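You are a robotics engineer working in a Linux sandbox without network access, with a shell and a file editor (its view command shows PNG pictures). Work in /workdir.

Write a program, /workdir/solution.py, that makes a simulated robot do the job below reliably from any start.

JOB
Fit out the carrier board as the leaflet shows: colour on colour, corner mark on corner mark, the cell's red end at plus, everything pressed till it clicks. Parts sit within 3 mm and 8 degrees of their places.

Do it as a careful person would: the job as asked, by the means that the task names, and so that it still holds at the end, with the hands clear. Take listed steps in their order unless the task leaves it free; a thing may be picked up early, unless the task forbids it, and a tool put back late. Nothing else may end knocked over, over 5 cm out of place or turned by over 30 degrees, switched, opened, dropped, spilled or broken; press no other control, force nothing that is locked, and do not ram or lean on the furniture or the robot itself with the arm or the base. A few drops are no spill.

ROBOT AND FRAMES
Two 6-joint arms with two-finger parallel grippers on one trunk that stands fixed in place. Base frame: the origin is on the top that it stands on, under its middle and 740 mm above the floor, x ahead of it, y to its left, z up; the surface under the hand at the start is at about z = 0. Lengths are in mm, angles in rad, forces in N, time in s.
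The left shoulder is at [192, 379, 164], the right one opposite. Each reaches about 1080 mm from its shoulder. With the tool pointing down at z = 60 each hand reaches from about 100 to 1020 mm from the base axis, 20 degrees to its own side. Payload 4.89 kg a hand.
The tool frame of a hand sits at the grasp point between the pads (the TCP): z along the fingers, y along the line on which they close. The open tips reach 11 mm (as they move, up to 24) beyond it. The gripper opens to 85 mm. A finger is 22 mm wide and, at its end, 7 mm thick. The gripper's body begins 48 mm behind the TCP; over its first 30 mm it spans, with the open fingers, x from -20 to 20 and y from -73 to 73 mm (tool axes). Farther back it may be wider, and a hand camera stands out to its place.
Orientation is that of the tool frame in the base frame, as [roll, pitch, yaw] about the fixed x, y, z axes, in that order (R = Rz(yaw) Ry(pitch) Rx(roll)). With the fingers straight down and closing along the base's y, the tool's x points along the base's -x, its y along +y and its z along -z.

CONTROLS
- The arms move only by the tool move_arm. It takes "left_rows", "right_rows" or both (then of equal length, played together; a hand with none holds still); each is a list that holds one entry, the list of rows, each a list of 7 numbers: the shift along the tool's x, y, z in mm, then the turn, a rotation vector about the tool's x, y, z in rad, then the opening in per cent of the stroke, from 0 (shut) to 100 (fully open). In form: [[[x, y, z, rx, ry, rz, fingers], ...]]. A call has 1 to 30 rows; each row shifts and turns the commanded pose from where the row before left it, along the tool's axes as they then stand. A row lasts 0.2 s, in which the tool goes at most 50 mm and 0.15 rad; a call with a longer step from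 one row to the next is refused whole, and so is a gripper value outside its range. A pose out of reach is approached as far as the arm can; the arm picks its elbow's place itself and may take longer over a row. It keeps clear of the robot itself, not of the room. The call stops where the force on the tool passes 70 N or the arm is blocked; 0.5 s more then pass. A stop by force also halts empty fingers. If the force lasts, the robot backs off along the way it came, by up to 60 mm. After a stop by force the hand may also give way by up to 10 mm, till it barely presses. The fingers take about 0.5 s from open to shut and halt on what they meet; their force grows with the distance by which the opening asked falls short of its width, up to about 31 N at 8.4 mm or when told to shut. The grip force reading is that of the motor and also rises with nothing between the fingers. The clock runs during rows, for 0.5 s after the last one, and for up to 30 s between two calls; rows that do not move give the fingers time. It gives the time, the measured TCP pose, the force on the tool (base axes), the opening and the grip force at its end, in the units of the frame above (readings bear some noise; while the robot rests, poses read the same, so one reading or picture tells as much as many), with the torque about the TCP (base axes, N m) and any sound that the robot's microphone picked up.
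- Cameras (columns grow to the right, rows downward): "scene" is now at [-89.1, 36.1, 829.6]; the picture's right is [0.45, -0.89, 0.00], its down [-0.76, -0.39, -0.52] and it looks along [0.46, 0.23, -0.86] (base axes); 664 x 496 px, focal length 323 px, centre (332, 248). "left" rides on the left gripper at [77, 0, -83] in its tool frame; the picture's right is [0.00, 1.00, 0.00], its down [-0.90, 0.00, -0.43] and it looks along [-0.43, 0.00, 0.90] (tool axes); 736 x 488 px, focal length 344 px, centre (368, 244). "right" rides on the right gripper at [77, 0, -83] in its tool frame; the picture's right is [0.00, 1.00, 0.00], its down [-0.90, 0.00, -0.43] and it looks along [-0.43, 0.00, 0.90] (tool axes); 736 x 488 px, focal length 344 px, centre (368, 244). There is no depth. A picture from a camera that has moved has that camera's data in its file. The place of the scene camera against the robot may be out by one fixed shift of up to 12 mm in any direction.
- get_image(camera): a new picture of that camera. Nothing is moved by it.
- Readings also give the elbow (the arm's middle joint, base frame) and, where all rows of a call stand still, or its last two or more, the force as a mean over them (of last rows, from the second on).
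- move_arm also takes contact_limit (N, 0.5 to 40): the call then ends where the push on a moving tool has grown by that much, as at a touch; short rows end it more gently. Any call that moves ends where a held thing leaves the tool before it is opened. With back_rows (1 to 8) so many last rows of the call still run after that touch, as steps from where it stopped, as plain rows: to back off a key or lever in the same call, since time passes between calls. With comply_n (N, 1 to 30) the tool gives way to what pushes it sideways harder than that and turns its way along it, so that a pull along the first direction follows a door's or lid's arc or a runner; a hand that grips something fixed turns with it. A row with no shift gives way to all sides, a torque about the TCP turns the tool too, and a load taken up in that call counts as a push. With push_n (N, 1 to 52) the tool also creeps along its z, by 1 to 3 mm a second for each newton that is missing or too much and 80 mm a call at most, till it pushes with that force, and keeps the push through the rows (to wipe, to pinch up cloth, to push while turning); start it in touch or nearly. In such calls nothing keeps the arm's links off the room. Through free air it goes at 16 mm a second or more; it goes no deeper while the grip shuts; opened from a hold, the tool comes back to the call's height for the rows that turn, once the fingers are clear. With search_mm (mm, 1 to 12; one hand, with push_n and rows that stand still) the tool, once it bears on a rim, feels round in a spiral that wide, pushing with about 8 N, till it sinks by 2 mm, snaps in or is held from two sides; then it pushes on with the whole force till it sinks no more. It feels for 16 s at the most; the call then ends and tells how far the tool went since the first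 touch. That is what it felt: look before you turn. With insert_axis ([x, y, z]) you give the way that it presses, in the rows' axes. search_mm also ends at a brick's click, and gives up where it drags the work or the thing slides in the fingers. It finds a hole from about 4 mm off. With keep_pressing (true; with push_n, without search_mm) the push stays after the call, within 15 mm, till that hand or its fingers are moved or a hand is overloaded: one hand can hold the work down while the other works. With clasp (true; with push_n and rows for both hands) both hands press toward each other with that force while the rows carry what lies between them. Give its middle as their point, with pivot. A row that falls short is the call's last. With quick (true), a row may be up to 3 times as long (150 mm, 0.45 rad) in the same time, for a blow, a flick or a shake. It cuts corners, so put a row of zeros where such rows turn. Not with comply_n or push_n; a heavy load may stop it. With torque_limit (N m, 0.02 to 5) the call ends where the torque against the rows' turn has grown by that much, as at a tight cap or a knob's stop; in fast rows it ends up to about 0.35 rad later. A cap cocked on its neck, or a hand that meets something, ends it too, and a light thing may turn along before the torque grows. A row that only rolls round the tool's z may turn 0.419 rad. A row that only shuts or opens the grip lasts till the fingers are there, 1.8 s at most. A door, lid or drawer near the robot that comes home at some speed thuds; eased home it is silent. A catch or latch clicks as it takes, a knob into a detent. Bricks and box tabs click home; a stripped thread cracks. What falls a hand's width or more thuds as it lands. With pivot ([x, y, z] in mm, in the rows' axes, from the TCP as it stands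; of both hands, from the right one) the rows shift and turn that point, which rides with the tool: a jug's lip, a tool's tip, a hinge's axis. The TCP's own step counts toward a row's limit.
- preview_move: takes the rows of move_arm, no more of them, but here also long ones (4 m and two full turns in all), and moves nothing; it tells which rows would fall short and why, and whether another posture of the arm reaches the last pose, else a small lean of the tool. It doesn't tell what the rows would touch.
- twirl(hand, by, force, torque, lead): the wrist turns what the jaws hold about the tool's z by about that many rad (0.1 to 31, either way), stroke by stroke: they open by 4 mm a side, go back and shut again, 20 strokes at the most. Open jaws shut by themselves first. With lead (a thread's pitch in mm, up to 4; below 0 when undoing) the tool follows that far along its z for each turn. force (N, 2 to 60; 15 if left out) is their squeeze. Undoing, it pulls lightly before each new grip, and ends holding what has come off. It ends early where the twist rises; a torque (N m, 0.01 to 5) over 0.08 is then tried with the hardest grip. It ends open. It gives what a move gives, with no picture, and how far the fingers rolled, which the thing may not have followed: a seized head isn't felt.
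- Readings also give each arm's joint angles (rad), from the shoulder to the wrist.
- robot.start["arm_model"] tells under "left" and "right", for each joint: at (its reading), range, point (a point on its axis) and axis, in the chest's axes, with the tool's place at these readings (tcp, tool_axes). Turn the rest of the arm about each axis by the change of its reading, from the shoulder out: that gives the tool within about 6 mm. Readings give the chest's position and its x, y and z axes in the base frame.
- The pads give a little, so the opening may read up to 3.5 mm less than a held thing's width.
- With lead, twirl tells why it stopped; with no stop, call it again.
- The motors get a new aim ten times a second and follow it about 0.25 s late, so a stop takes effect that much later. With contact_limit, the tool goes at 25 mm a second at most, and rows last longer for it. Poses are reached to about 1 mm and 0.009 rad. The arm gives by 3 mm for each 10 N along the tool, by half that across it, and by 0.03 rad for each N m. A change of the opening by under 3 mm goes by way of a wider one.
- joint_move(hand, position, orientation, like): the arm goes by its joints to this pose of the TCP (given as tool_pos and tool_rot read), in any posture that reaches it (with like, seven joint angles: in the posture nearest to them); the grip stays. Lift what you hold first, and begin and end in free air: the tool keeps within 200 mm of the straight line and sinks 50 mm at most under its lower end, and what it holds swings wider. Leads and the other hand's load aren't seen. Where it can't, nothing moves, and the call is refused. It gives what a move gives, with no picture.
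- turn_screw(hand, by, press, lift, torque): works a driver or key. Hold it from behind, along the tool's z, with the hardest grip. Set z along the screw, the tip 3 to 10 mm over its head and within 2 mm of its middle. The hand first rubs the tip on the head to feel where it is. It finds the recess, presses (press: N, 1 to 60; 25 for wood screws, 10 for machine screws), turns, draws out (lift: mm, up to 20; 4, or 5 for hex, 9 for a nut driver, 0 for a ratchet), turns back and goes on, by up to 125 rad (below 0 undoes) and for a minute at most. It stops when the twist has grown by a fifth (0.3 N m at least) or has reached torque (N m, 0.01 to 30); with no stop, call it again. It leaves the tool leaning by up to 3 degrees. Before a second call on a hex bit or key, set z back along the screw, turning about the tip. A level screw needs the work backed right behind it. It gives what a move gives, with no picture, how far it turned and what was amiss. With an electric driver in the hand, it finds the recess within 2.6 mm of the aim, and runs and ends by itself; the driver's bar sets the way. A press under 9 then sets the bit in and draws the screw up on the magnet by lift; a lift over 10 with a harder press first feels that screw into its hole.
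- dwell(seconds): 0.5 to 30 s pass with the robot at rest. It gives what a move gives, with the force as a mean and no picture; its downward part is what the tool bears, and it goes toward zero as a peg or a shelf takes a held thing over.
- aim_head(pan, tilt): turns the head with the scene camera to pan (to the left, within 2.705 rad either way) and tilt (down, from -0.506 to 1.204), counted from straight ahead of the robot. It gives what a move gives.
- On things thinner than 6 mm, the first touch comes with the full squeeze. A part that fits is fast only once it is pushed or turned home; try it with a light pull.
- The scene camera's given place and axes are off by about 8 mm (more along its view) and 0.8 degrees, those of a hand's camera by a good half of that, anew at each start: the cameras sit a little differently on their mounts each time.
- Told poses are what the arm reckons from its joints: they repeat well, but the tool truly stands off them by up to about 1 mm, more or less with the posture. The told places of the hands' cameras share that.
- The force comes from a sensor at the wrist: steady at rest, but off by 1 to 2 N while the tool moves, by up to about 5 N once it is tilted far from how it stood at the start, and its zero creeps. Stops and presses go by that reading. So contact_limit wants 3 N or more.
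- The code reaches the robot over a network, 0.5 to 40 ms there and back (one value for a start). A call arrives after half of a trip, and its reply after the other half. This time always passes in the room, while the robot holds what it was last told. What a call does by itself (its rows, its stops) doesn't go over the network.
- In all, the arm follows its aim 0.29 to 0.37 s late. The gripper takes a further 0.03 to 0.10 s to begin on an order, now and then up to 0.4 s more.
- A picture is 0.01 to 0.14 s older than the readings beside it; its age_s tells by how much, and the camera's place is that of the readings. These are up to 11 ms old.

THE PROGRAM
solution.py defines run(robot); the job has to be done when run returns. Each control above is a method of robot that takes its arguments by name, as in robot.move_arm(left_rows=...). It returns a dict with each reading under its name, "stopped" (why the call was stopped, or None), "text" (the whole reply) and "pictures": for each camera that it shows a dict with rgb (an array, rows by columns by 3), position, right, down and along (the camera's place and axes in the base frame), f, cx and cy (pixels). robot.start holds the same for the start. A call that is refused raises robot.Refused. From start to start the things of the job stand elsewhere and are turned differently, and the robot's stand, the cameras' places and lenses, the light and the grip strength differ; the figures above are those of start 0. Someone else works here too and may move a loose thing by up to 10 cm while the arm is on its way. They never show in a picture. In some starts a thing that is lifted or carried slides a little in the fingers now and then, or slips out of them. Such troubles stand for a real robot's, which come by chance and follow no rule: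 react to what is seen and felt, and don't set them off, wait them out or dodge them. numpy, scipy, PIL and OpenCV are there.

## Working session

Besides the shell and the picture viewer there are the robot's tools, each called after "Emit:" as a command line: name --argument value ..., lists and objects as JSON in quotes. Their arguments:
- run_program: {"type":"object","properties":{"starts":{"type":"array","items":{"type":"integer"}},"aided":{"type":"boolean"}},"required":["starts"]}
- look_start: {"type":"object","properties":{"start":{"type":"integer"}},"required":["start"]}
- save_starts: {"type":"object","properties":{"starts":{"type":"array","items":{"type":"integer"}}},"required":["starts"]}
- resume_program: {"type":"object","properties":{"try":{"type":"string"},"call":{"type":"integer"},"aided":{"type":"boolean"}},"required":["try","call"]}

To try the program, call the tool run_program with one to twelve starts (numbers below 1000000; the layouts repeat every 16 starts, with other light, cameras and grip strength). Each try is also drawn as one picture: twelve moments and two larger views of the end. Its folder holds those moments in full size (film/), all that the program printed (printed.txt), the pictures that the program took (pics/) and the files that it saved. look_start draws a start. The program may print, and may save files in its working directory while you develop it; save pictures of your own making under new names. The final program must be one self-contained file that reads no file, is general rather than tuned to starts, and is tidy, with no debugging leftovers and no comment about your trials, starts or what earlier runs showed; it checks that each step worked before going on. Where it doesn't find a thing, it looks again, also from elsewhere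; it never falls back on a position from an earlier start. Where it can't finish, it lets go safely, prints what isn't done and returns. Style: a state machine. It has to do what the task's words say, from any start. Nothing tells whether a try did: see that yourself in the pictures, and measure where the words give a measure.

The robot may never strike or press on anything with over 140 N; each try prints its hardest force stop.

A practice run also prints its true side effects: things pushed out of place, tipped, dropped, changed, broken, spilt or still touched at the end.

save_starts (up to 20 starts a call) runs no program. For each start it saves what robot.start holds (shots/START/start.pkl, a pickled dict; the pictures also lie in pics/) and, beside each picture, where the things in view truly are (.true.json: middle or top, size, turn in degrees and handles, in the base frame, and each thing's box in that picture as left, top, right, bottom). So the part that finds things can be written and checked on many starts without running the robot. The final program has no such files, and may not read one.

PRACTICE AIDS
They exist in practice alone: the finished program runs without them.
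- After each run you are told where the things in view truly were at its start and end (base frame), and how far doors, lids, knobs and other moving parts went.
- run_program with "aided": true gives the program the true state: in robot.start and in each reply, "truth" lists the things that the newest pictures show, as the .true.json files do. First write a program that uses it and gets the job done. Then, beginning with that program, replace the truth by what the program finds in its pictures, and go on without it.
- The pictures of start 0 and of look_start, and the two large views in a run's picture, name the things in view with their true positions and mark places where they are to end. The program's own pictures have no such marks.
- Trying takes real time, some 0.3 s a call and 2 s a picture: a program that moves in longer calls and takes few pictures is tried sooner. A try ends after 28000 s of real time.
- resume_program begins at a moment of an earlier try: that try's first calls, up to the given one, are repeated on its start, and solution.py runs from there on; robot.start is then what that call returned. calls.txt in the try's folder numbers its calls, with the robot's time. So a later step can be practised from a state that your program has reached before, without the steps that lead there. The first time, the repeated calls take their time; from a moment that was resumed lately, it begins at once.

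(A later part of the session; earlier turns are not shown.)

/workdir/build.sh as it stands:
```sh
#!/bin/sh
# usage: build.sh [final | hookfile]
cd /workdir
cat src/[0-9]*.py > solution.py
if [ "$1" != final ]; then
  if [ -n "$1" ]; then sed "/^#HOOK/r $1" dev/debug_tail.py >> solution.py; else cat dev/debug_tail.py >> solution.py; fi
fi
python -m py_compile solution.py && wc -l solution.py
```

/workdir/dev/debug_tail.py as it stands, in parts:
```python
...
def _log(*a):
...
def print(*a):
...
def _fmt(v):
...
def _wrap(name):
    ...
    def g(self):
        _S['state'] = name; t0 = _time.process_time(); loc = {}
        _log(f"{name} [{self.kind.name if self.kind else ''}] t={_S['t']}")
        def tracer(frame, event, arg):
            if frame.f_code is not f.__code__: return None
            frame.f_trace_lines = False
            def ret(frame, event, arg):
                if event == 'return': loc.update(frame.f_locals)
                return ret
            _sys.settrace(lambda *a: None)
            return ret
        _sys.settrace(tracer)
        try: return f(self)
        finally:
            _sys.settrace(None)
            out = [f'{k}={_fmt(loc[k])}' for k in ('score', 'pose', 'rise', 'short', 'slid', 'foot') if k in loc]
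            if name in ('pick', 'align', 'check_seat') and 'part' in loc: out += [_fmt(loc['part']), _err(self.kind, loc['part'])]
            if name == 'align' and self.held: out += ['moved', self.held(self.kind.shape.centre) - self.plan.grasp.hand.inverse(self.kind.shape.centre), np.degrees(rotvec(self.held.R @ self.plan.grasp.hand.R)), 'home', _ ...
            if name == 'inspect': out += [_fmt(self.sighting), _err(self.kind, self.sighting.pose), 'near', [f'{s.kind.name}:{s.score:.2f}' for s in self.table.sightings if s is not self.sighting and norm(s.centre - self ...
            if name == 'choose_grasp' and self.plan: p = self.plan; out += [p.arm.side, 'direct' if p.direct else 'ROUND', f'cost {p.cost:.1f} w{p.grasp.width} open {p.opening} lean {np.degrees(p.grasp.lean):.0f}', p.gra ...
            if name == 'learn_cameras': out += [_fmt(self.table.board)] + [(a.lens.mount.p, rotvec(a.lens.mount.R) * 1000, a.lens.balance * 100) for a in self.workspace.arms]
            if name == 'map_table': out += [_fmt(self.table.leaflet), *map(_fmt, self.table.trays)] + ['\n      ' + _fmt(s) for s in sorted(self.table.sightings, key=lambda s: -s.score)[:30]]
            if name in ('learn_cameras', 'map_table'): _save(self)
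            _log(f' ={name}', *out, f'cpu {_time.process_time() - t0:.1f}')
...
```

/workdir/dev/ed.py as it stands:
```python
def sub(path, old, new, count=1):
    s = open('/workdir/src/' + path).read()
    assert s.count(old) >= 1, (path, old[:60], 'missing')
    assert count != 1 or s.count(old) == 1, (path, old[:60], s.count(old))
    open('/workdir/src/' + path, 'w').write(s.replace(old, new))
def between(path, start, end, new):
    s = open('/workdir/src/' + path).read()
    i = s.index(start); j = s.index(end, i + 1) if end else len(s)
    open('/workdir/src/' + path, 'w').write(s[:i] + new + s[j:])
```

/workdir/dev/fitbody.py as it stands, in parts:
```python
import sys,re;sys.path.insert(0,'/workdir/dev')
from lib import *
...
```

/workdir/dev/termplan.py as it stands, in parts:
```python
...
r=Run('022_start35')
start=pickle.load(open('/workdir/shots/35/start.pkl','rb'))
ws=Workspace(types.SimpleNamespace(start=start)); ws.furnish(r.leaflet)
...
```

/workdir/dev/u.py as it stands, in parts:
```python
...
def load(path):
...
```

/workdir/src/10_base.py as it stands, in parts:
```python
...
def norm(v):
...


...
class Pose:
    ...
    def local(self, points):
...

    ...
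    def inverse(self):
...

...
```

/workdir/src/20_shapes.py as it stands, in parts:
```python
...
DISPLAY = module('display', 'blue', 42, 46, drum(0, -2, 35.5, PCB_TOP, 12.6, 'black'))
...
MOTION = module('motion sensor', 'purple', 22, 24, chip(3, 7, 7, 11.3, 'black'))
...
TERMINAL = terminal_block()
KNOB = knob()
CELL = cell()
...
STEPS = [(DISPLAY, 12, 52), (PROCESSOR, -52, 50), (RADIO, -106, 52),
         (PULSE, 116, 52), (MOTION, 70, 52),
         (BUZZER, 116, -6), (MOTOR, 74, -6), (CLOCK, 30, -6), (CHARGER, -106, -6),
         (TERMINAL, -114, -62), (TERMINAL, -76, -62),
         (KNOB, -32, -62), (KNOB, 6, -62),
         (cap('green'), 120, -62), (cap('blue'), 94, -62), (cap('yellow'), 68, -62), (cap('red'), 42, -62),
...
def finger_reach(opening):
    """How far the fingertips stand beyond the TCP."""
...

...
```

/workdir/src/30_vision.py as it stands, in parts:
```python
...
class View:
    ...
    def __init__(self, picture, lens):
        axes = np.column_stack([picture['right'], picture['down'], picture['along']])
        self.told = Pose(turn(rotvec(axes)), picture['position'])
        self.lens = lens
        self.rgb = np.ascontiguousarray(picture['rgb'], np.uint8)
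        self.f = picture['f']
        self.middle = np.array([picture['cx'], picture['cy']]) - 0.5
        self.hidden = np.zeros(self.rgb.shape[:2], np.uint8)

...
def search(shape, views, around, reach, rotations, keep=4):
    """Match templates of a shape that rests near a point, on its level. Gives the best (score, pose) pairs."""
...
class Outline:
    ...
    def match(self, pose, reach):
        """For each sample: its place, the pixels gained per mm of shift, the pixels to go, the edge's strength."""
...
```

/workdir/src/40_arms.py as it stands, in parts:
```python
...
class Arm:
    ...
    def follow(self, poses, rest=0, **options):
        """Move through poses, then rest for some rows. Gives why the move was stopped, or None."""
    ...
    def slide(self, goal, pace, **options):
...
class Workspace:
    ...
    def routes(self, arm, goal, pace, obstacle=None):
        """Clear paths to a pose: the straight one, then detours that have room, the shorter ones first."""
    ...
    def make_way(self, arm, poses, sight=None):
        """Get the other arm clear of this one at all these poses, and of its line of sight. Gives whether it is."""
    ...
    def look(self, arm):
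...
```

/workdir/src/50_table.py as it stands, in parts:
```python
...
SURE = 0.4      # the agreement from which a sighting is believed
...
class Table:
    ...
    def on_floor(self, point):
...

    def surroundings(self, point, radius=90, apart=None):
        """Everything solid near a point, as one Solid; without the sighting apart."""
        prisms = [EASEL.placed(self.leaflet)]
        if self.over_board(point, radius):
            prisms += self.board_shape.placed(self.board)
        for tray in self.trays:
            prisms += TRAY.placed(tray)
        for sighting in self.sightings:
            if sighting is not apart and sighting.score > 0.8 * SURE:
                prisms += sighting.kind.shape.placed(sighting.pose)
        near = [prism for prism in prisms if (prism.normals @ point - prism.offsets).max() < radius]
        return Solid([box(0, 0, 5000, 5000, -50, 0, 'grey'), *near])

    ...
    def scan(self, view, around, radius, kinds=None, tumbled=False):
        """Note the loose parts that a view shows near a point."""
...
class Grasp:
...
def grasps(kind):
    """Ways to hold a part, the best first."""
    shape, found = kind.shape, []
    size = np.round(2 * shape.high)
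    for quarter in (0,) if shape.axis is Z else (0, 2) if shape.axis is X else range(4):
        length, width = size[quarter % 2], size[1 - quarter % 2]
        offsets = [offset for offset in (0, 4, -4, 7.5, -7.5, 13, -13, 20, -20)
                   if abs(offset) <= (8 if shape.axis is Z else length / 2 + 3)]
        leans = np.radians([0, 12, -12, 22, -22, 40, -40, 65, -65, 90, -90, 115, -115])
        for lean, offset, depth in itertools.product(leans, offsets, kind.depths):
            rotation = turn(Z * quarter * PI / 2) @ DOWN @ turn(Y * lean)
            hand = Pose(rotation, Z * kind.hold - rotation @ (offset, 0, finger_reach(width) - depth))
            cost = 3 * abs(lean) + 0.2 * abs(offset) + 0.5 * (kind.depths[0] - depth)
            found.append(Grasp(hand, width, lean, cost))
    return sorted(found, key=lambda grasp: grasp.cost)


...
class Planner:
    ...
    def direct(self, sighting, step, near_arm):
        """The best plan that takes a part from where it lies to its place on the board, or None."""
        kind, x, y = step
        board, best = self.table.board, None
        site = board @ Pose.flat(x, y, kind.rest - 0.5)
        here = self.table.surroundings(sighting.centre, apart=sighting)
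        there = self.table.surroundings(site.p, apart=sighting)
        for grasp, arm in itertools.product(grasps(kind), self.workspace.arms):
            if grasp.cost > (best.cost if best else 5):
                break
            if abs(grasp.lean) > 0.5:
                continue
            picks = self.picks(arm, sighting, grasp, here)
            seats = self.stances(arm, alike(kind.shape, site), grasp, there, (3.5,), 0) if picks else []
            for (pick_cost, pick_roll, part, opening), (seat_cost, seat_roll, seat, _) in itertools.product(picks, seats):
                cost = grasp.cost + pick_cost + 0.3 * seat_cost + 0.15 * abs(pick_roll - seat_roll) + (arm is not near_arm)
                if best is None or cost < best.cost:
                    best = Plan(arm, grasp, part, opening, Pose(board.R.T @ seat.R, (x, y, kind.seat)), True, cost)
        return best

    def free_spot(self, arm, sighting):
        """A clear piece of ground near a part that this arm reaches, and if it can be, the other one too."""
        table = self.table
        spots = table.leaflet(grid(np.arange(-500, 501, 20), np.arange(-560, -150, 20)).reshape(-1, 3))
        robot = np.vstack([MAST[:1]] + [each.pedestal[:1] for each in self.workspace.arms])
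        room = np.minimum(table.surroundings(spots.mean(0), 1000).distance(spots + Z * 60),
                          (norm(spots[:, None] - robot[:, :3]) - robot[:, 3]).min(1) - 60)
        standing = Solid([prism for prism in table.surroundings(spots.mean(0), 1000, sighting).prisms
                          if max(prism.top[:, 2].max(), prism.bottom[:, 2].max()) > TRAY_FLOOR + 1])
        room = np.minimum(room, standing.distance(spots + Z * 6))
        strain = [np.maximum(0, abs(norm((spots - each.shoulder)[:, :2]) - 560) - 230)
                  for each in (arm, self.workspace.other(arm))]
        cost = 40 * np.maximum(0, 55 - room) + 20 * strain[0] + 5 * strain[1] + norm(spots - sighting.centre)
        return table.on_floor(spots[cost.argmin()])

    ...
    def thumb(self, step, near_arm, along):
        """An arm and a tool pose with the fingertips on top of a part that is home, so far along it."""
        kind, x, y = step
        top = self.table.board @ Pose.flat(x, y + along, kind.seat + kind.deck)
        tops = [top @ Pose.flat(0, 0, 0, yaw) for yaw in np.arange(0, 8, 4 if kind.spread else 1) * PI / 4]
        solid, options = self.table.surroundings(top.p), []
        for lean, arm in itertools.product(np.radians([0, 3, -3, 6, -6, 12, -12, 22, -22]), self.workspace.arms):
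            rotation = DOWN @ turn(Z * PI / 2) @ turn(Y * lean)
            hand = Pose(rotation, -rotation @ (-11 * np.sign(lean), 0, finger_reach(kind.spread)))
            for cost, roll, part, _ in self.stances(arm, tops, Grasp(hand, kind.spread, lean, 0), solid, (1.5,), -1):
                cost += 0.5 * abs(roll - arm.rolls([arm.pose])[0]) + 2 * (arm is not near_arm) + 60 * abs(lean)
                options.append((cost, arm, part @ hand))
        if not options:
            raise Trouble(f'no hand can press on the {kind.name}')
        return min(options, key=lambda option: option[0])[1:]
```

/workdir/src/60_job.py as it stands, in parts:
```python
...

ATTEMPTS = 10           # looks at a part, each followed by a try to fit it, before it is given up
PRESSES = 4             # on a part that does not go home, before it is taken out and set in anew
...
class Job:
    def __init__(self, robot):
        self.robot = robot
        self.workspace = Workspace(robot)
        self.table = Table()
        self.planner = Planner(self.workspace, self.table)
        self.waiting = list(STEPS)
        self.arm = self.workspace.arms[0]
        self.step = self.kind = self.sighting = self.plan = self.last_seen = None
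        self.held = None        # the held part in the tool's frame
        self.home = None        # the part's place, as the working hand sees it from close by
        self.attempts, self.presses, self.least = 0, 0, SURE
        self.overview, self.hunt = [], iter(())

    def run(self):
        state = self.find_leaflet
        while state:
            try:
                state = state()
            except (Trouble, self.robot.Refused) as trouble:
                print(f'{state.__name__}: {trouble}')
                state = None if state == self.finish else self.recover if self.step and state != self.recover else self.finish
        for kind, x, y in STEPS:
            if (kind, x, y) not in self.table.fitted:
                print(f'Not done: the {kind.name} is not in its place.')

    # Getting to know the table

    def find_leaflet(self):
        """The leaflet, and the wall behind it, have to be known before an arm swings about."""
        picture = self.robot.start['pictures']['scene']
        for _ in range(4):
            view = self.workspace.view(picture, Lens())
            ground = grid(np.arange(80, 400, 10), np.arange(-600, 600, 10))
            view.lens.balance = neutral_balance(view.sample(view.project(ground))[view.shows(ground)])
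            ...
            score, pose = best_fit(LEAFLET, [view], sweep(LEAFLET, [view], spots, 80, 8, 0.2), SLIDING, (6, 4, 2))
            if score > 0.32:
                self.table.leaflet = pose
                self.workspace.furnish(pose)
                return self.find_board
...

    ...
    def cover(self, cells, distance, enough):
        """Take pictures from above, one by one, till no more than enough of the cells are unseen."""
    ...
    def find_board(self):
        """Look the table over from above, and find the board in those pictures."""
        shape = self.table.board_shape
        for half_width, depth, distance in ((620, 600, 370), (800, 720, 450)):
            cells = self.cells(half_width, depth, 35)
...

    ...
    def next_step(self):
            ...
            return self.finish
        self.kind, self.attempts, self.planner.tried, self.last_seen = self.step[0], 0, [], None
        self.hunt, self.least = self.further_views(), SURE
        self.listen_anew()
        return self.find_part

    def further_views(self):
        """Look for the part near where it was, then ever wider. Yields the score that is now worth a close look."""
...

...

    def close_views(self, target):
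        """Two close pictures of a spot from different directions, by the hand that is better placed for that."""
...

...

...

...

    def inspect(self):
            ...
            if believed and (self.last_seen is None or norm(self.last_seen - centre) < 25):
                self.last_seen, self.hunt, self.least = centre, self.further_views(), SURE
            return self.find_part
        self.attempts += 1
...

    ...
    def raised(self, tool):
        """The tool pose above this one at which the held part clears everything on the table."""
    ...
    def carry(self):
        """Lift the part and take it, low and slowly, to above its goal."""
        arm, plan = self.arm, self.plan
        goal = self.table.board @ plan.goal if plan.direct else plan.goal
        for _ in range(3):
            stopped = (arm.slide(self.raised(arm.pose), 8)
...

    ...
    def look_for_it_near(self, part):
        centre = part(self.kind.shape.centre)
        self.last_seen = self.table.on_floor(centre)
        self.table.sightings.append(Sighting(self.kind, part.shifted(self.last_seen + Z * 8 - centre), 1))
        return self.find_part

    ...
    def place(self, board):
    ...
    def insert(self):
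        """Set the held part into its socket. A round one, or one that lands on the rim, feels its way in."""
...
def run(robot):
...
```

```bash
cd /workdir && cat > /tmp/e.py <<'EOF'
import sys; sys.path.insert(0,'/workdir/dev')
from ed import *
sub('60_job.py','            if score > 0.32:\n                self.table.leaflet','            if score > 0.26:\n                self.table.leaflet')
sub('60_job.py','ATTEMPTS = 10 ','ATTEMPTS = 14 ')
# the pads must bear on the part
sub('50_table.py','''            cost = 3 * abs(lean) + 0.2 * abs(offset) + 0.5 * (kind.depths[0] - depth)
            found.append(Grasp(hand, width, lean, cost))
''','''            points = hand.local(shape.points)
            on_pads = points[(abs(points[:, 0]) < 9.5) & (abs(points[:, 1]) > width / 2 - 0.7)
                             & (points[:, 2] < finger_reach(width) - 1)]
            if len(on_pads) and np.ptp(on_pads[:, ::2], axis=0).max() > 3:
                cost = 3 * abs(lean) + 0.2 * abs(offset) + 0.5 * (kind.depths[0] - depth)
                found.append(Grasp(hand, width, lean, cost))
''')
sub('50_table.py','''    def surroundings(self, point, radius=90, apart=None):
        """Everything solid near a point, as one Solid; without the sighting apart."""''','''    def surroundings(self, point, radius=90, apart=()):
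        """Everything solid near a point, as one Solid; without the sightings apart."""''')
sub('50_table.py','if sighting is not apart and','if sighting not in apart and')
sub('50_table.py','there = self.table.surroundings(site.p, apart=sighting)','there = self.table.surroundings(site.p, apart=self.table.sightings)')
sub('50_table.py','apart=sighting)','apart=[sighting])',3)
sub('50_table.py','1000, sighting).prisms','1000, [sighting]).prisms')
sub('50_table.py','self.table.surroundings(top.p), []','self.table.surroundings(top.p, apart=self.table.sightings), []')
# look near the lost part before turning to its twin
sub('60_job.py','''        self.attempts, self.presses, self.least = 0, 0, SURE
        self.overview, self.hunt = [], iter(())
''','''        self.attempts = self.presses = 0
        self.overview = []      # the first pictures of the table, each with the spot that it is aimed at
        self.hunt = iter(())    # the search for the present part
        self.worth = None       # the sightings that are worth a close look, as a test
''')
sub('60_job.py','''        self.kind, self.attempts, self.planner.tried, self.last_seen = self.step[0], 0, [], None
        self.hunt, self.least = self.further_views(), SURE
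''','''        self.kind, self.attempts, self.planner.tried = self.step[0], 0, []
        self.begin_hunt(None)
''')
between('60_job.py','    def further_views(self):','    def close_views(','''    def begin_hunt(self, last_seen):
        self.last_seen, self.hunt = last_seen, self.further_views(last_seen)
        self.worth = next(self.hunt)

    def further_views(self, last_seen):
        """Look for the part near where it was, then ever wider. Yields which sightings are now worth a close look."""
        def worth(share, reach=None):
            return lambda each: each.score > share * SURE and (not reach or norm(each.centre - last_seen) < reach)

        if last_seen is not None:
            yield worth(1, 160)
            cells = self.cells(800, 780, 25)
            for view, target in self.cover(cells[norm(cells - last_seen) < 125], 280, 2):
                self.table.scan(view, target, 300)
                yield worth(1, 160)
                self.table.scan(view, last_seen, 150, [self.kind], tumbled=True)
                yield worth(1, 160)
            yield worth(0.7, 160)
        yield worth(0.75)
        for distance, tumbled in ((360, False), (300, True)):
            for view, target in self.cover(self.cells(700, 720, 35), distance, 6):
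                self.table.scan(view, target, 400, [self.kind] if tumbled else None, tumbled)
                yield worth(1)
            yield worth(0.6)

    def find_part(self):
        """Choose the likeliest sighting of the part; without one, look again."""
        if self.attempts >= ATTEMPTS:
            print(f'The {self.kind.name} is given up.')
            return self.next_step
        sightings = [each for each in self.table.sightings if each.kind is self.kind and self.worth(each)]
        if sightings:
            self.sighting = max(sightings, key=lambda sighting: sighting.score)
            return self.inspect
        self.worth = next(self.hunt, None)
        if self.worth is None:
            print(f'The {self.kind.name} is not to be found.')
            return self.next_step
        return self.find_part

''')
sub('60_job.py','                self.last_seen, self.hunt, self.least = centre, self.further_views(), SURE\n','                self.begin_hunt(centre)\n')
# a second go at getting to know the table
between('60_job.py','    def run(self):','        for kind, x, y in STEPS:','''    def run(self):
        state = self.find_leaflet
        while state:
            try:
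                state = state()
            except (Trouble, self.robot.Refused) as trouble:
                print(f'{state.__name__}: {trouble}')
                state = self.after_trouble(state)
''')
sub('60_job.py','''    # Getting to know the table
''','''    def after_trouble(self, state):
        """The state that follows one that has failed."""
        self.attempts += 0.5
        if state == self.finish:
            return None
        if self.step is None:
            return self.find_board if self.table.leaflet and self.attempts < 1.5 else self.finish
        return self.finish if state == self.recover else self.recover

    # Getting to know the table
''')
sub('60_job.py','''        arm, plan = self.arm, self.plan
        self.attempts += 0.5
''','''        arm, plan = self.arm, self.plan
''')
sub('60_job.py','''        shape = self.table.board_shape
        for half_width''','''        shape, self.overview = self.table.board_shape, []
        for half_width''')
s=open('/workdir/dev/debug_tail.py').read()
s=s.replace("            if name == 'learn_cameras': out +=","            if name == 'choose_grasp': out += ['ATSITE ' + _fmt(s) for s in self.table.sightings if s.score > .32 and s is not self.sighting and norm((s.centre - self.place(self.table.board).p)[:2]) < 40]\n            if name == 'learn_cameras': out +=",1)
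open('/workdir/dev/debug_tail.py','w').write(s)
EOF
python /tmp/e.py && ./build.sh && cd dev && python - <<'EOF'
from lib import *
for k in (MOTION,DISPLAY,TERMINAL,KNOB,STEPS[14][0],CELL):
    t=time.time();g=grasps(k)
    print(k.name,len(g),round(time.time()-t,1),{int(round(np.degrees(l))):sum(abs(x.lean-l)<1e-6 for x in g) for l in np.radians([0,22,40,65,90,115])},[ (x.hand.inverse(Z*k.hold)-Z*finger_reach(x.width)).round(1)[::2].tolist() for x in g if x.lean==0 and k.shape.axis is Z])
EOF
cd .. && timeout 500 python dev/mock.py 3 2>&1 | tail -5
```

```text
2045 solution.py
motion sensor 942 0.0 {0: np.int64(84), 22: np.int64(78), 40: np.int64(72), 65: np.int64(66), 90: np.int64(60), 115: np.int64(72)} []
display 1056 0.1 {0: np.int64(108), 22: np.int64(90), 40: np.int64(84), 65: np.int64(72), 90: np.int64(60), 115: np.int64(72)} []
terminal block 924 0.0 {0: np.int64(72), 22: np.int64(72), 40: np.int64(70), 65: np.int64(70), 90: np.int64(72), 115: np.int64(70)} []
knob 195 0.0 {0: np.int64(15), 22: np.int64(15), 40: np.int64(15), 65: np.int64(15), 90: np.int64(15), 115: np.int64(15)} [[0.0, -6.0], [4.0, -6.0], [-4.0, -6.0], [0.0, -3.0], [7.5, -6.0], [-7.5, -6.0], [4.0, -3.0], [-4.0, -3.0], [0.0, 0.0], [7.5, -3.0], [-7.5, -3.0], [4.0, 0.0], [-4.0, 0.0], [7.5, 0.0], [-7.5, 0.0]]
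blue cap 193 0.0 {0: np.int64(15), 22: np.int64(14), 40: np.int64(15), 65: np.int64(15), 90: np.int64(15), 115: np.int64(15)} [[0.0, -4.5], [4.0, -4.5], [-4.0, -4.5], [0.0, -2.5], [7.5, -4.5], [-7.5, -4.5], [4.0, -2.5], [-4.0, -2.5], [0.0, -0.5], [7.5, -2.5], [-7.5, -2.5], [4.0, -0.5], [-4.0, -0.5], [7.5, -0.5], [-7.5, -0.5]]
cell 372 0.0 {0: np.int64(36), 22: np.int64(32), 40: np.int64(28), 65: np.int64(26), 90: np.int64(20), 115: np.int64(26)} []
[56] learn_cameras: the left camera's pictures of the board do not agree
[91] find_board: the board is not to be seen
[127] find_board: the board is not to be seen
fitted 0 calls 132 sim 0.0 real 48 cpu 67
```

```bash
cd /workdir && cat > /tmp/e.py <<'EOF'
import sys,pickle; sys.path.insert(0,'/workdir/dev')
from ed import *
sub('60_job.py','        self.last_seen = self.table.on_floor(centre)\n','        self.begin_hunt(self.table.on_floor(centre))\n')
p=[float(x) for x in pickle.load(open('/workdir/shots/35/start.pkl','rb'))['pictures']['scene']['position']]
open('/workdir/dev/hook_drop.py','w').write('''
_carry, _fv, _done = Job.carry, Job.further_views, set()
def _is35(j): return norm(np.array(j.robot.start['pictures']['scene']['position']) - %r) < 0.01
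def _fv2(self, last_seen):
    g = _fv(self, last_seen)
    if last_seen is None and _is35(self):
        next(g); yield lambda each: each.score > SURE
    yield from g
Job.further_views = _fv2
def carry(self):
    k = STEPS.index(self.step)
    rng = np.random.default_rng([k, int(abs(sum(self.robot.start['pictures']['scene']['position'])) * 100)])
    if k in _done or _is35(self) or not self.plan.direct or rng.random() > 0.55: return _carry(self)
    _done.add(k); arm = self.arm
    arm.slide(self.raised(arm.pose), 8)
    path = next(self.workspace.routes(arm, self.raised(self.table.board @ self.plan.goal @ self.held.inverse), 22), None)
    if not path: return _carry(self)
    path = path[:max(4, int(len(path) * rng.uniform(0.2, 1.15)))]
    if not self.workspace.make_way(arm, path): return _carry(self)
    if path[:-3]: arm.follow(path[:-3])
    arm.opening = self.plan.grasp.width + 4
    arm.follow(path[-3:], rest=2)
    return self.slipped
Job.carry = carry
_pr = print
def print(*a):
    if 'slipped' in str(a[0]): _log('PRINT', *a)
    else: _pr(*a)
''' % p)
EOF
python /tmp/e.py && ./build.sh dev/hook_drop.py
```

```text
2073 solution.py
```

Emit:
run_program --starts '[35,48,49,50,52,55,57,60]' --aided true

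```text
start 35: the program ran to its end; ended at 1200 s after 660 calls; force stops 0; side effects: none; picture: runs/024_start35/film.png
truly, at the start (base frame, mm): green carrier board middle [316.0, 529.0, 18.0], turned -144.0 degrees; teal radio module middle [230.0, 798.0, 10.0], turned -11.0 degrees; black processor module middle [274.0, 739.0, 11.0], turned 102.0 degrees; blue display module middle [390.0, 815.0, 11.0], turned 150.0 degrees; purple motion sensor module middle [99.0, 816.0, 6.0], turned 151.0 degrees; red pulse sensor module middle [461.0, 872.0, 10.0], turned 84.0 degrees; white charging module middle [333.0, 1036.0, 7.0], turned -37.0 degrees; yellow clock module middle [484.0, 944.0, 10.0], turned 89.0 degrees; orange vibration module middle [408.0, 1008.0, 7.0], turned -79.0 degrees; grey buzzer module middle [325.0, 883.0, 14.0], turned 30.0 degrees; green terminal block middle [497.0, 228.0, 14.0], turned -115.0 degrees; green terminal block middle [520.0, 281.0, 10.0], turned 97.0 degrees; knurled silver knob middle [123.0, 172.0, 8.0], turned -141.0 degrees; knurled silver knob middle [346.0, 145.0, 12.0], turned 165.0 degrees; red button cap middle [534.0, 403.0, 5.0], turned 17.0 degrees; blue button cap middle [490.0, 162.0, 9.0], turned -73.0 degrees
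truly, at the end (base frame, mm): green carrier board middle [315.0, 527.0, 18.0], turned -143.0 degrees; teal radio module middle [431.0, 549.0, 25.0], turned -144.0 degrees; black processor module middle [387.0, 518.0, 25.0], turned -143.0 degrees; blue display module middle [336.0, 479.0, 25.0], turned -143.0 degrees; purple motion sensor module middle [290.0, 444.0, 24.0], turned -144.0 degrees; white charging module middle [397.0, 595.0, 25.0], turned -144.0 degrees; yellow clock module middle [288.0, 514.0, 25.0], turned -144.0 degrees; green terminal block middle [339.0, 622.0, 29.0], turned -144.0 degrees; knurled silver knob middle [304.0, 596.0, 33.0], turned -37.0 degrees; knurled silver knob middle [273.0, 573.0, 33.0], turned -98.0 degrees; red button cap middle [244.0, 552.0, 28.0], turned -165.0 degrees; yellow button cap middle [224.0, 536.0, 28.0], turned 75.0 degrees; blue lithium cell middle [342.0, 555.0, 29.0], turned -143.0 degrees; module tray middle [370.0, 830.0, 6.0], turned -90.0 degrees; test board leaflet middle [655.0, 530.0, 133.0], turned -90.0 degrees; knob tray middle [370.0, 230.0, 6.0], turned -90.0 degrees
[94] pick: the fingers closed to 47.2 mm on a part of 52 mm
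fitted 18 calls 660 sim 1200.0 real 1177 cpu 176

start 48: the program ran to its end; ended at 1786 s after 1150 calls; force stops 0; side effects: none; picture: runs/024_start48/film.png
truly, at the start (base frame, mm): green carrier board middle [502.0, 318.0, 18.0], turned -135.0 degrees; teal radio module middle [423.0, 443.0, 7.0], turned -24.0 degrees; black processor module middle [780.0, 579.0, 11.0], turned 92.0 degrees; purple motion sensor module middle [476.0, 678.0, 6.0], turned -157.0 degrees; red pulse sensor module middle [935.0, 406.0, 6.0], turned -153.0 degrees; white charging module middle [644.0, 591.0, 11.0], turned 45.0 degrees; yellow clock module middle [891.0, 351.0, 7.0], turned 5.0 degrees; green terminal block middle [187.0, -59.0, 10.0], turned -123.0 degrees; green terminal block middle [314.0, 41.0, 14.0], turned -71.0 degrees; knurled silver knob middle [23.0, 180.0, 8.0], turned 44.0 degrees; knurled silver knob middle [273.0, -29.0, 12.0], turned 26.0 degrees; red button cap middle [570.0, 199.0, 5.0], turned -73.0 degrees; yellow button cap middle [294.0, 400.0, 5.0], turned -179.0 degrees; blue button cap middle [499.0, 143.0, 5.0], turned -173.0 degrees; green button cap middle [330.0, 444.0, 5.0], turned 6.0 degrees; blue lithium cell middle [249.0, 23.0, 11.0], turned 53.0 degrees
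truly, at the end (base frame, mm): green carrier board middle [502.0, 319.0, 18.0], turned -135.0 degrees; teal radio module middle [614.0, 357.0, 25.0], turned -135.0 degrees; black processor module middle [574.0, 320.0, 25.0], turned -135.0 degrees; blue display module middle [531.0, 273.0, 25.0], turned -135.0 degrees; purple motion sensor module middle [490.0, 232.0, 24.0], turned -135.0 degrees; red pulse sensor module middle [457.0, 200.0, 25.0], turned -135.0 degrees; white charging module middle [573.0, 397.0, 25.0], turned -135.0 degrees; yellow clock module middle [477.0, 301.0, 25.0], turned -136.0 degrees; orange vibration module middle [446.0, 271.0, 25.0], turned -135.0 degrees; grey buzzer module middle [416.0, 241.0, 28.0], turned -134.0 degrees; green terminal block middle [512.0, 416.0, 29.0], turned 45.0 degrees; green terminal block middle [539.0, 443.0, 29.0], turned 45.0 degrees; knurled silver knob middle [481.0, 385.0, 33.0], turned -43.0 degrees; knurled silver knob middle [454.0, 358.0, 33.0], turned 60.0 degrees; red button cap middle [284.0, 132.0, 9.0], turned -92.0 degrees; yellow button cap middle [410.0, 314.0, 28.0], turned 156.0 degrees
[897] pick: the fingers did not get down beside the part
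[920] insert: the red cap does not enter its socket
[948] insert: the red cap does not enter its socket
[977] insert: the red cap does not enter its socket
[1005] insert: the red cap does not enter its socket
[1072] choose_grasp: the fingers cannot get at the red cap
[1079] choose_grasp: the fingers cannot get at the red cap
[1086] choose_grasp: the fingers cannot get at the red cap
fitted 17 calls 1150 sim 1786.1 real 1879 cpu 333

start 49: the program ran to its end; ended at 2357 s after 1361 calls; force stops 0; side effects: none; picture: runs/024_start49/film.png
truly, at the start (base frame, mm): green carrier board middle [382.0, -59.0, 18.0], turned -89.0 degrees; teal radio module middle [575.0, 209.0, 7.0], turned -133.0 degrees; black processor module middle [221.0, 81.0, 7.0], turned -75.0 degrees; blue display module middle [372.0, 422.0, 7.0], turned -111.0 degrees; purple motion sensor module middle [303.0, 300.0, 10.0], turned -124.0 degrees; red pulse sensor module middle [516.0, -63.0, 6.0], turned 74.0 degrees; white charging module middle [202.0, 10.0, 7.0], turned -62.0 degrees; yellow clock module middle [155.0, 210.0, 7.0], turned 116.0 degrees; orange vibration module middle [204.0, 287.0, 7.0], turned 75.0 degrees; grey buzzer module middle [333.0, 145.0, 14.0], turned 36.0 degrees; green terminal block middle [348.0, -312.0, 14.0], turned 16.0 degrees; green terminal block middle [263.0, -441.0, 14.0], turned 132.0 degrees; knurled silver knob middle [322.0, -468.0, 12.0], turned 122.0 degrees; knurled silver knob middle [429.0, -363.0, 12.0], turned 142.0 degrees; red button cap middle [195.0, -261.0, 5.0], turned -31.0 degrees; yellow button cap middle [483.0, -341.0, 9.0], turned 23.0 degrees
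truly, at the end (base frame, mm): green carrier board middle [382.0, -59.0, 18.0], turned -89.0 degrees; teal radio module middle [432.0, 48.0, 25.0], turned -89.0 degrees; black processor module middle [431.0, -6.0, 25.0], turned -89.0 degrees; blue display module middle [434.0, -70.0, 25.0], turned -89.0 degrees; purple motion sensor module middle [435.0, -128.0, 24.0], turned -88.0 degrees; red pulse sensor module middle [436.0, -174.0, 25.0], turned -88.0 degrees; white charging module middle [374.0, 47.0, 25.0], turned -89.0 degrees; yellow clock module middle [377.0, -89.0, 25.0], turned -89.0 degrees; orange vibration module middle [377.0, -133.0, 25.0], turned -89.0 degrees; grey buzzer module middle [378.0, -175.0, 28.0], turned -89.0 degrees; green terminal block middle [304.0, -46.0, 25.0], turned 143.0 degrees; green terminal block middle [318.0, 54.0, 29.0], turned -90.0 degrees; knurled silver knob middle [320.0, -66.0, 33.0], turned 170.0 degrees; knurled silver knob middle [319.0, -28.0, 33.0], turned 113.0 degrees; red button cap middle [321.0, -102.0, 28.0], turned 4.0 degrees; yellow button cap middle [321.0, -128.0, 28.0], turned 59.0 degrees
[456] pick: the fingers closed to 8.4 mm on a part of 13 mm
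[734] pick: the fingers did not get down beside the part
[746] pick: the fingers did not get down beside the part
[761] pick: the fingers did not get down beside the part
[775] pick: the fingers did not get down beside the part
[787] pick: the fingers did not get down beside the part
[801] pick: the fingers did not get down beside the part
[802] The terminal block is given up.
fitted 17 calls 1361 sim 2357.2 real 2276 cpu 481

start 50: the program ran to its end; ended at 2031 s after 1238 calls; force stops 0; side effects: none; picture: runs/024_start50/film.png
truly, at the start (base frame, mm): green carrier board middle [380.0, -66.0, 18.0], turned -98.0 degrees; teal radio module middle [296.0, 293.0, 11.0], turned -177.0 degrees; blue display module middle [162.0, 142.0, 7.0], turned 30.0 degrees; purple motion sensor module middle [196.0, -84.0, 6.0], turned -60.0 degrees; red pulse sensor module middle [586.0, 305.0, 6.0], turned -64.0 degrees; white charging module middle [233.0, 7.0, 7.0], turned 75.0 degrees; yellow clock module middle [266.0, 164.0, 11.0], turned 86.0 degrees; orange vibration module middle [85.0, 274.0, 7.0], turned 107.0 degrees; grey buzzer module middle [399.0, 183.0, 14.0], turned -58.0 degrees; green terminal block middle [289.0, -459.0, 14.0], turned -101.0 degrees; green terminal block middle [327.0, -266.0, 14.0], turned 47.0 degrees; knurled silver knob middle [395.0, -268.0, 12.0], turned 144.0 degrees; knurled silver knob middle [340.0, -478.0, 12.0], turned -180.0 degrees; red button cap middle [438.0, -368.0, 9.0], turned -155.0 degrees; blue lithium cell middle [486.0, -279.0, 11.0], turned 68.0 degrees; test board leaflet middle [655.0, -122.0, 133.0], turned -91.0 degrees
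truly, at the end (base frame, mm): green carrier board middle [380.0, -67.0, 18.0], turned -98.0 degrees; teal radio module middle [446.0, 32.0, 25.0], turned -97.0 degrees; black processor module middle [437.0, -22.0, 25.0], turned -98.0 degrees; blue display module middle [430.0, -85.0, 25.0], turned -97.0 degrees; purple motion sensor module middle [423.0, -143.0, 24.0], turned -98.0 degrees; red pulse sensor module middle [416.0, -189.0, 25.0], turned -98.0 degrees; white charging module middle [255.0, 42.0, 6.0], turned 145.0 degrees; yellow clock module middle [370.0, -96.0, 25.0], turned -97.0 degrees; orange vibration module middle [365.0, -139.0, 25.0], turned -98.0 degrees; grey buzzer module middle [359.0, -181.0, 28.0], turned -98.0 degrees; green terminal block middle [334.0, 55.0, 29.0], turned -97.0 degrees; green terminal block middle [329.0, 17.0, 29.0], turned 83.0 degrees; knurled silver knob middle [318.0, -64.0, 33.0], turned 179.0 degrees; knurled silver knob middle [323.0, -27.0, 33.0], turned -105.0 degrees; red button cap middle [313.0, -100.0, 28.0], turned -100.0 degrees; yellow button cap middle [310.0, -126.0, 28.0], turned 90.0 degrees
[438] choose_grasp: the fingers cannot get at the charger
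[445] choose_grasp: the fingers cannot get at the charger
[452] choose_grasp: the fingers cannot get at the charger
[459] choose_grasp: the fingers cannot get at the charger
[466] choose_grasp: the fingers cannot get at the charger
[473] choose_grasp: the fingers cannot get at the charger
[480] choose_grasp: the fingers cannot get at the charger
[487] choose_grasp: the fingers cannot get at the charger
fitted 16 calls 1238 sim 2030.7 real 2126 cpu 430

start 52: the program ran to its end; ended at 1418 s after 916 calls; force stops 0; side effects: none; picture: runs/024_start52/film.png
truly, at the start (base frame, mm): green carrier board middle [380.0, 27.0, 18.0], turned -94.0 degrees; teal radio module middle [525.0, 201.0, 7.0], turned 150.0 degrees; black processor module middle [305.0, 297.0, 11.0], turned -147.0 degrees; blue display module middle [170.0, 151.0, 7.0], turned 74.0 degrees; purple motion sensor module middle [413.0, 425.0, 10.0], turned 114.0 degrees; red pulse sensor module middle [556.0, 347.0, 6.0], turned 9.0 degrees; white charging module middle [482.0, 271.0, 11.0], turned 149.0 degrees; yellow clock module middle [646.0, 357.0, 7.0], turned 19.0 degrees; orange vibration module middle [212.0, 247.0, 7.0], turned -113.0 degrees; grey buzzer module middle [232.0, 197.0, 10.0], turned 11.0 degrees; green terminal block middle [167.0, -159.0, 10.0], turned 48.0 degrees; green terminal block middle [212.0, -83.0, 10.0], turned -112.0 degrees; knurled silver knob middle [178.0, -6.0, 8.0], turned 141.0 degrees; blue button cap middle [510.0, 96.0, 5.0], turned -13.0 degrees; blue lithium cell middle [423.0, -188.0, 11.0], turned 103.0 degrees; test board leaflet middle [663.0, 9.0, 133.0], turned -91.0 degrees
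truly, at the end (base frame, mm): green carrier board middle [380.0, 27.0, 18.0], turned -94.0 degrees; teal radio module middle [438.0, 129.0, 25.0], turned -94.0 degrees; black processor module middle [433.0, 75.0, 25.0], turned -93.0 degrees; blue display module middle [431.0, 11.0, 25.0], turned -94.0 degrees; purple motion sensor module middle [428.0, -46.0, 24.0], turned -93.0 degrees; red pulse sensor module middle [425.0, -92.0, 25.0], turned -93.0 degrees; white charging module middle [429.0, 189.0, 6.0], turned 34.0 degrees; yellow clock module middle [475.0, 193.0, 6.0], turned 167.0 degrees; orange vibration module middle [369.0, -47.0, 25.0], turned -93.0 degrees; grey buzzer module middle [367.0, -89.0, 28.0], turned -94.0 degrees; green terminal block middle [322.0, 106.0, 29.0], turned 86.0 degrees; green terminal block middle [325.0, 144.0, 29.0], turned -93.0 degrees; knurled silver knob middle [320.0, 62.0, 33.0], turned 144.0 degrees; knurled silver knob middle [317.0, 24.0, 33.0], turned 129.0 degrees; red button cap middle [315.0, -12.0, 28.0], turned 70.0 degrees; yellow button cap middle [314.0, -37.0, 28.0], turned -117.0 degrees
[350] choose_grasp: the fingers cannot get at the clock
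[357] choose_grasp: the fingers cannot get at the clock
[364] choose_grasp: the fingers cannot get at the clock
[371] choose_grasp: the fingers cannot get at the clock
[378] choose_grasp: the fingers cannot get at the clock
[385] choose_grasp: the fingers cannot get at the clock
[392] choose_grasp: the fingers cannot get at the clock
[399] choose_grasp: the fingers cannot get at the clock
fitted 15 calls 916 sim 1417.5 real 1611 cpu 386

start 55: the program ran to its end; ended at 2322 s after 1326 calls; force stops 0; side effects: none; picture: runs/024_start55/film.png
truly, at the start (base frame, mm): green carrier board middle [300.0, 87.0, 18.0], turned 178.0 degrees; teal radio module middle [347.0, 469.0, 8.0], turned 48.0 degrees; blue display module middle [327.0, 322.0, 11.0], turned -14.0 degrees; purple motion sensor module middle [448.0, 331.0, 10.0], turned -38.0 degrees; white charging module middle [306.0, 392.0, 11.0], turned -112.0 degrees; yellow clock module middle [568.0, 350.0, 7.0], turned -4.0 degrees; orange vibration module middle [413.0, 215.0, 11.0], turned 90.0 degrees; grey buzzer module middle [519.0, 200.0, 10.0], turned -47.0 degrees; green terminal block middle [244.0, -176.0, 14.0], turned 148.0 degrees; green terminal block middle [489.0, -106.0, 10.0], turned -34.0 degrees; knurled silver knob middle [178.0, -70.0, 8.0], turned -12.0 degrees; knurled silver knob middle [444.0, -348.0, 12.0], turned 33.0 degrees; blue lithium cell middle [448.0, -221.0, 11.0], turned 11.0 degrees; test board leaflet middle [653.0, 34.0, 133.0], turned -88.0 degrees; module tray middle [370.0, 330.0, 6.0], turned -90.0 degrees; knob tray middle [370.0, -270.0, 6.0], turned -90.0 degrees
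truly, at the end (base frame, mm): green carrier board middle [300.0, 87.0, 18.0], turned 178.0 degrees; teal radio module middle [356.0, 196.0, 7.0], turned 89.0 degrees; black processor module middle [350.0, 35.0, 26.0], turned 178.0 degrees; blue display module middle [286.0, 36.0, 25.0], turned 178.0 degrees; purple motion sensor module middle [329.0, 197.0, 9.0], turned 116.0 degrees; red pulse sensor module middle [182.0, 40.0, 25.0], turned 178.0 degrees; white charging module middle [406.0, 89.0, 25.0], turned 177.0 degrees; yellow clock module middle [270.0, 94.0, 25.0], turned 178.0 degrees; orange vibration module middle [226.0, 96.0, 25.0], turned 178.0 degrees; grey buzzer module middle [184.0, 97.0, 29.0], turned 178.0 degrees; green terminal block middle [416.0, 144.0, 29.0], turned 178.0 degrees; green terminal block middle [378.0, 146.0, 29.0], turned -2.0 degrees; knurled silver knob middle [334.0, 148.0, 33.0], turned 30.0 degrees; knurled silver knob middle [296.0, 149.0, 33.0], turned 90.0 degrees; red button cap middle [361.0, 282.0, 9.0], turned -171.0 degrees; blue lithium cell middle [338.0, 92.0, 29.0], turned 177.0 degrees
[117] pick: the fingers closed to 36.8 mm on a part of 42 mm
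[256] choose_grasp: the fingers cannot get at the radio
[263] choose_grasp: the fingers cannot get at the radio
[270] choose_grasp: the fingers cannot get at the radio
[277] choose_grasp: the fingers cannot get at the radio
[284] choose_grasp: the fingers cannot get at the radio
[291] choose_grasp: the fingers cannot get at the radio
[298] choose_grasp: the fingers cannot get at the radio
fitted 15 calls 1326 sim 2322.0 real 2387 cpu 496

start 57: the program ran to its end; ended at 2281 s after 1338 calls; force stops 0; side effects: none; picture: runs/024_start57/film.png
truly, at the start (base frame, mm): green carrier board middle [371.0, 132.0, 18.0], turned -89.0 degrees; teal radio module middle [428.0, 395.0, 11.0], turned 29.0 degrees; black processor module middle [346.0, 433.0, 11.0], turned -147.0 degrees; blue display module middle [198.0, 257.0, 7.0], turned 175.0 degrees; purple motion sensor module middle [321.0, 325.0, 10.0], turned 92.0 degrees; red pulse sensor module middle [452.0, 468.0, 10.0], turned -72.0 degrees; white charging module middle [350.0, 590.0, 7.0], turned -114.0 degrees; orange vibration module middle [524.0, 342.0, 9.0], turned -130.0 degrees; grey buzzer module middle [265.0, 419.0, 14.0], turned 106.0 degrees; green terminal block middle [516.0, 187.0, 10.0], turned -7.0 degrees; green terminal block middle [410.0, -232.0, 14.0], turned 138.0 degrees; knurled silver knob middle [253.0, -108.0, 12.0], turned 143.0 degrees; knurled silver knob middle [201.0, 22.0, 8.0], turned 113.0 degrees; red button cap middle [580.0, -138.0, 5.0], turned -33.0 degrees; blue lithium cell middle [474.0, -208.0, 11.0], turned 92.0 degrees; test board leaflet middle [658.0, 116.0, 133.0], turned -89.0 degrees
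truly, at the end (base frame, mm): green carrier board middle [371.0, 132.0, 18.0], turned -89.0 degrees; teal radio module middle [421.0, 239.0, 25.0], turned -89.0 degrees; black processor module middle [420.0, 185.0, 25.0], turned -88.0 degrees; blue display module middle [423.0, 121.0, 25.0], turned -89.0 degrees; purple motion sensor module middle [424.0, 63.0, 24.0], turned -89.0 degrees; red pulse sensor module middle [424.0, 17.0, 25.0], turned -88.0 degrees; white charging module middle [363.0, 238.0, 25.0], turned -89.0 degrees; orange vibration module middle [366.0, 58.0, 25.0], turned -89.0 degrees; grey buzzer module middle [367.0, 16.0, 28.0], turned -89.0 degrees; green terminal block middle [307.0, 245.0, 29.0], turned -90.0 degrees; green terminal block middle [307.0, 207.0, 29.0], turned -89.0 degrees; knurled silver knob middle [308.0, 163.0, 33.0], turned 109.0 degrees; red button cap middle [309.0, 89.0, 28.0], turned 0.0 degrees; blue lithium cell middle [364.0, 170.0, 29.0], turned -89.0 degrees; module tray middle [370.0, 430.0, 6.0], turned -90.0 degrees
[346] choose_grasp: the fingers cannot get at the clock
[353] choose_grasp: the fingers cannot get at the clock
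[360] choose_grasp: the fingers cannot get at the clock
[367] choose_grasp: the fingers cannot get at the clock
[374] choose_grasp: the fingers cannot get at the clock
[381] choose_grasp: the fingers cannot get at the clock
[388] choose_grasp: the fingers cannot get at the clock
[395] choose_grasp: the fingers cannot get at the clock
fitted 15 calls 1338 sim 2280.5 real 2342 cpu 450

start 60: the program ran to its end; ended at 1539 s after 918 calls; force stops 0; side effects: none; picture: runs/024_start60/film.png
truly, at the start (base frame, mm): green carrier board middle [311.0, -87.0, 18.0], turned 164.0 degrees; teal radio module middle [515.0, -123.0, 7.0], turned 26.0 degrees; black processor module middle [288.0, 111.0, 10.0], turned -100.0 degrees; blue display module middle [587.0, 275.0, 7.0], turned 30.0 degrees; purple motion sensor module middle [169.0, 112.0, 6.0], turned 158.0 degrees; red pulse sensor module middle [307.0, 403.0, 6.0], turned 0.0 degrees; white charging module middle [170.0, 206.0, 7.0], turned -38.0 degrees; yellow clock module middle [404.0, 80.0, 7.0], turned 51.0 degrees; orange vibration module middle [198.0, 346.0, 7.0], turned 53.0 degrees; grey buzzer module middle [334.0, 304.0, 14.0], turned 154.0 degrees; green terminal block middle [525.0, -212.0, 10.0], turned 46.0 degrees; blue button cap middle [483.0, -281.0, 9.0], turned 52.0 degrees; blue lithium cell middle [385.0, -354.0, 11.0], turned -23.0 degrees; test board leaflet middle [655.0, -70.0, 133.0], turned -90.0 degrees; module tray middle [370.0, 230.0, 6.0], turned -90.0 degrees; knob tray middle [370.0, -370.0, 6.0], turned -90.0 degrees
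truly, at the end (base frame, mm): green carrier board middle [311.0, -87.0, 18.0], turned 164.0 degrees; teal radio module middle [399.0, -165.0, 25.0], turned 164.0 degrees; black processor module middle [347.0, -149.0, 25.0], turned 165.0 degrees; blue display module middle [285.0, -134.0, 25.0], turned 164.0 degrees; purple motion sensor module middle [229.0, -117.0, 24.0], turned 164.0 degrees; red pulse sensor module middle [185.0, -105.0, 25.0], turned 164.0 degrees; white charging module middle [414.0, -110.0, 25.0], turned 164.0 degrees; yellow clock module middle [284.0, -73.0, 25.0], turned 164.0 degrees; orange vibration module middle [241.0, -60.0, 26.0], turned 164.0 degrees; grey buzzer module middle [201.0, -49.0, 28.0], turned 163.0 degrees; yellow button cap middle [262.0, -8.0, 28.0], turned -21.0 degrees; blue button cap middle [237.0, -1.0, 28.0], turned 88.0 degrees; green button cap middle [212.0, 6.0, 28.0], turned 6.0 degrees; blue lithium cell middle [349.0, -91.0, 29.0], turned 164.0 degrees; knob tray middle [370.0, -370.0, 6.0], turned -90.0 degrees
[249] pick: the fingers closed to 17.2 mm on a part of 22 mm
fitted 18 calls 918 sim 1539.2 real 1565 cpu 287
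```

```bash
cd /workdir; grep -h ATSITE runs/024*/log.txt | sed 's/.*ATSITE/ATSITE/' | cut -c1-80 | sort | uniq | head -5; grep -c ATSITE runs/024_start35/log.txt; cat > dev/drops.py <<'EOF'
import re,glob,sys
n=0;easy=0
for f in sorted(glob.glob(f'/workdir/runs/{sys.argv[1]}*/log.txt')):
    cur=None
    for l in open(f):
        m=re.match(r'PRINT The (.*) slipped',l)
        if m and cur is None: cur=[f.split('start')[1].split('/')[0],m.group(1).replace(' ','_')[:10]]; continue
        if cur is None: continue
        if l.startswith(' =inspect'):
            m=re.search(r':([\d.]+)<.* t([\d.]+)> (?:.*tt (\d+))?',l); cur.append(f'i{float(m.group(1))*10:.0f}:{float(m.group(2)):.0f}({m.group(3) or "?"})' if float(m.group(1))>=.4 else 'i-')
        elif l.startswith(' =choose'):
            m=re.search(r'(ROUND|direct).* w(\d+).* lean (\S+).* t([\d.]+)>',l); cur.append(f'{m.group(1)[0]}{m.group(3)}' + (f'>{float(m.group(4)):.0f}' if float(m.group(4)) else '') if m else 'NOPLAN')
        elif l.startswith('PRINT') and 'cannot get' not in l: cur.append('!'+''.join(w[0] for w in l.split()[1:7]))
        elif l.startswith('next_step'):
            n+=1
            if len(cur)<=4 or (len(cur)==5 and 'i-' in cur): easy+=1
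            else: print(' '.join(cur[:int(sys.argv[2])]+(['..',cur[-1]] if len(cur)>int(sys.argv[2]) else [])))
            cur=None
print(n,'drops',easy,'easy')
EOF
python dev/drops.py 024 13
```

```text
ATSITE charger:0.35<[283.6 -36.2  15.3] y93.0 t86.4> cpu 0.7
ATSITE charger:0.36<[381.9 135.3  28.5] y96.0 t37.9> cpu 0.5
ATSITE charger:0.36<[381.9 135.3  28.5] y96.0 t37.9> cpu 0.6
ATSITE charger:0.36<[381.9 135.3  28.5] y96.0 t37.9> cpu 0.7
ATSITE charger:0.37<[406.3  81.2  40.1] y71.4 t106.1> cpu 0.1
0
48 terminal_b i- i6:89(90) R65>11 i8:0(0) d0
48 red_cap i- i6:0(180) d12>110 !ptfdng i6:0(180) d0>110 !itrcdn i8:0(180) d0>110 !itrcdn i7:0(180) .. !Trcigu
49 terminal_b i- i4:153(90) R-90>45 !ptfct8 i- i6:89(90) R65>11 !Ttbsoo i- i5:90(90) R65>104 .. d0>104
49 terminal_b i4:71(0) d12 i- i- i- i- i- i- i- i- i- .. !Ttbigu
49 knob i- i4:21(?) i- i- i5:178(?) R-115>90 !ptfdng i- i- i4:25(180) i- .. d0>1
50 charger i- i7:174(174) NOPLAN i7:174(174) NOPLAN i7:174(174) NOPLAN i7:174(174) NOPLAN i7:174(174) NOPLAN .. !Tcigu
50 green_cap i- i8:0(?) d0 i7:98(?) R65>11 !Tgcsoo i- i- i- i- i- .. !Tgcigu
50 blue_cap i- i7:50(90) d0 !Tbcsoo i- i8:0(180) d0 i6:51(131) d-22 !itbcdn i8:0(180) .. d-22
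52 clock i- i5:173(173) NOPLAN i6:173(173) NOPLAN i5:173(173) NOPLAN i5:173(173) NOPLAN i5:174(173) NOPLAN .. !Tcigu
52 charger i- i7:173(174) NOPLAN i7:174(174) NOPLAN i8:174(174) NOPLAN i7:173(174) NOPLAN i8:174(174) NOPLAN .. !Tcigu
52 cell i- i8:0(?) NOPLAN i7:0(?) NOPLAN i8:26(?) NOPLAN i8:27(?) NOPLAN i7:0(?) NOPLAN .. !Tcigu
55 display i- i8:0(0) d0 i5:0(0) d0 !ptfct3 i7:13(13) d0
55 radio i- i- i7:179(180) NOPLAN i6:179(180) NOPLAN i7:178(180) NOPLAN i7:178(180) NOPLAN i7:178(180) .. !Trigu
55 motion_sen i- i6:151(151) NOPLAN i6:152(151) NOPLAN i6:151(151) NOPLAN i6:152(151) NOPLAN i6:151(151) NOPLAN .. !Tmsigu
55 green_cap i- i8:91(90) R90>30 i8:0(0) d0
55 red_cap i- i6:96(86) R-65>43 i7:0(180) d0 !itrcdn i7:0(180) d0 i6:91(90) R-90>45 i8:0(180) .. !Trcigu
57 clock i5:167(173) NOPLAN i7:173(173) NOPLAN i7:173(173) NOPLAN i7:172(173) NOPLAN i7:173(173) NOPLAN i7:173(173) .. !Tcigu
57 yellow_cap i- i7:0(180) d0>103 !itycdn i7:0(180) d0>103 !itycdn i7:0(180) d0>103 i7:33(147) d12 .. !Tycigu
57 cell i- i- i7:13(102) d0>104
60 knob i- i4:75(?) i- i7:0(0) d0
60 green_cap i4:26(180) d-12 i5:145(141) R115>58 i6:90(90) R90>30 i8:0(0) d0
73 drops 52 easy
```

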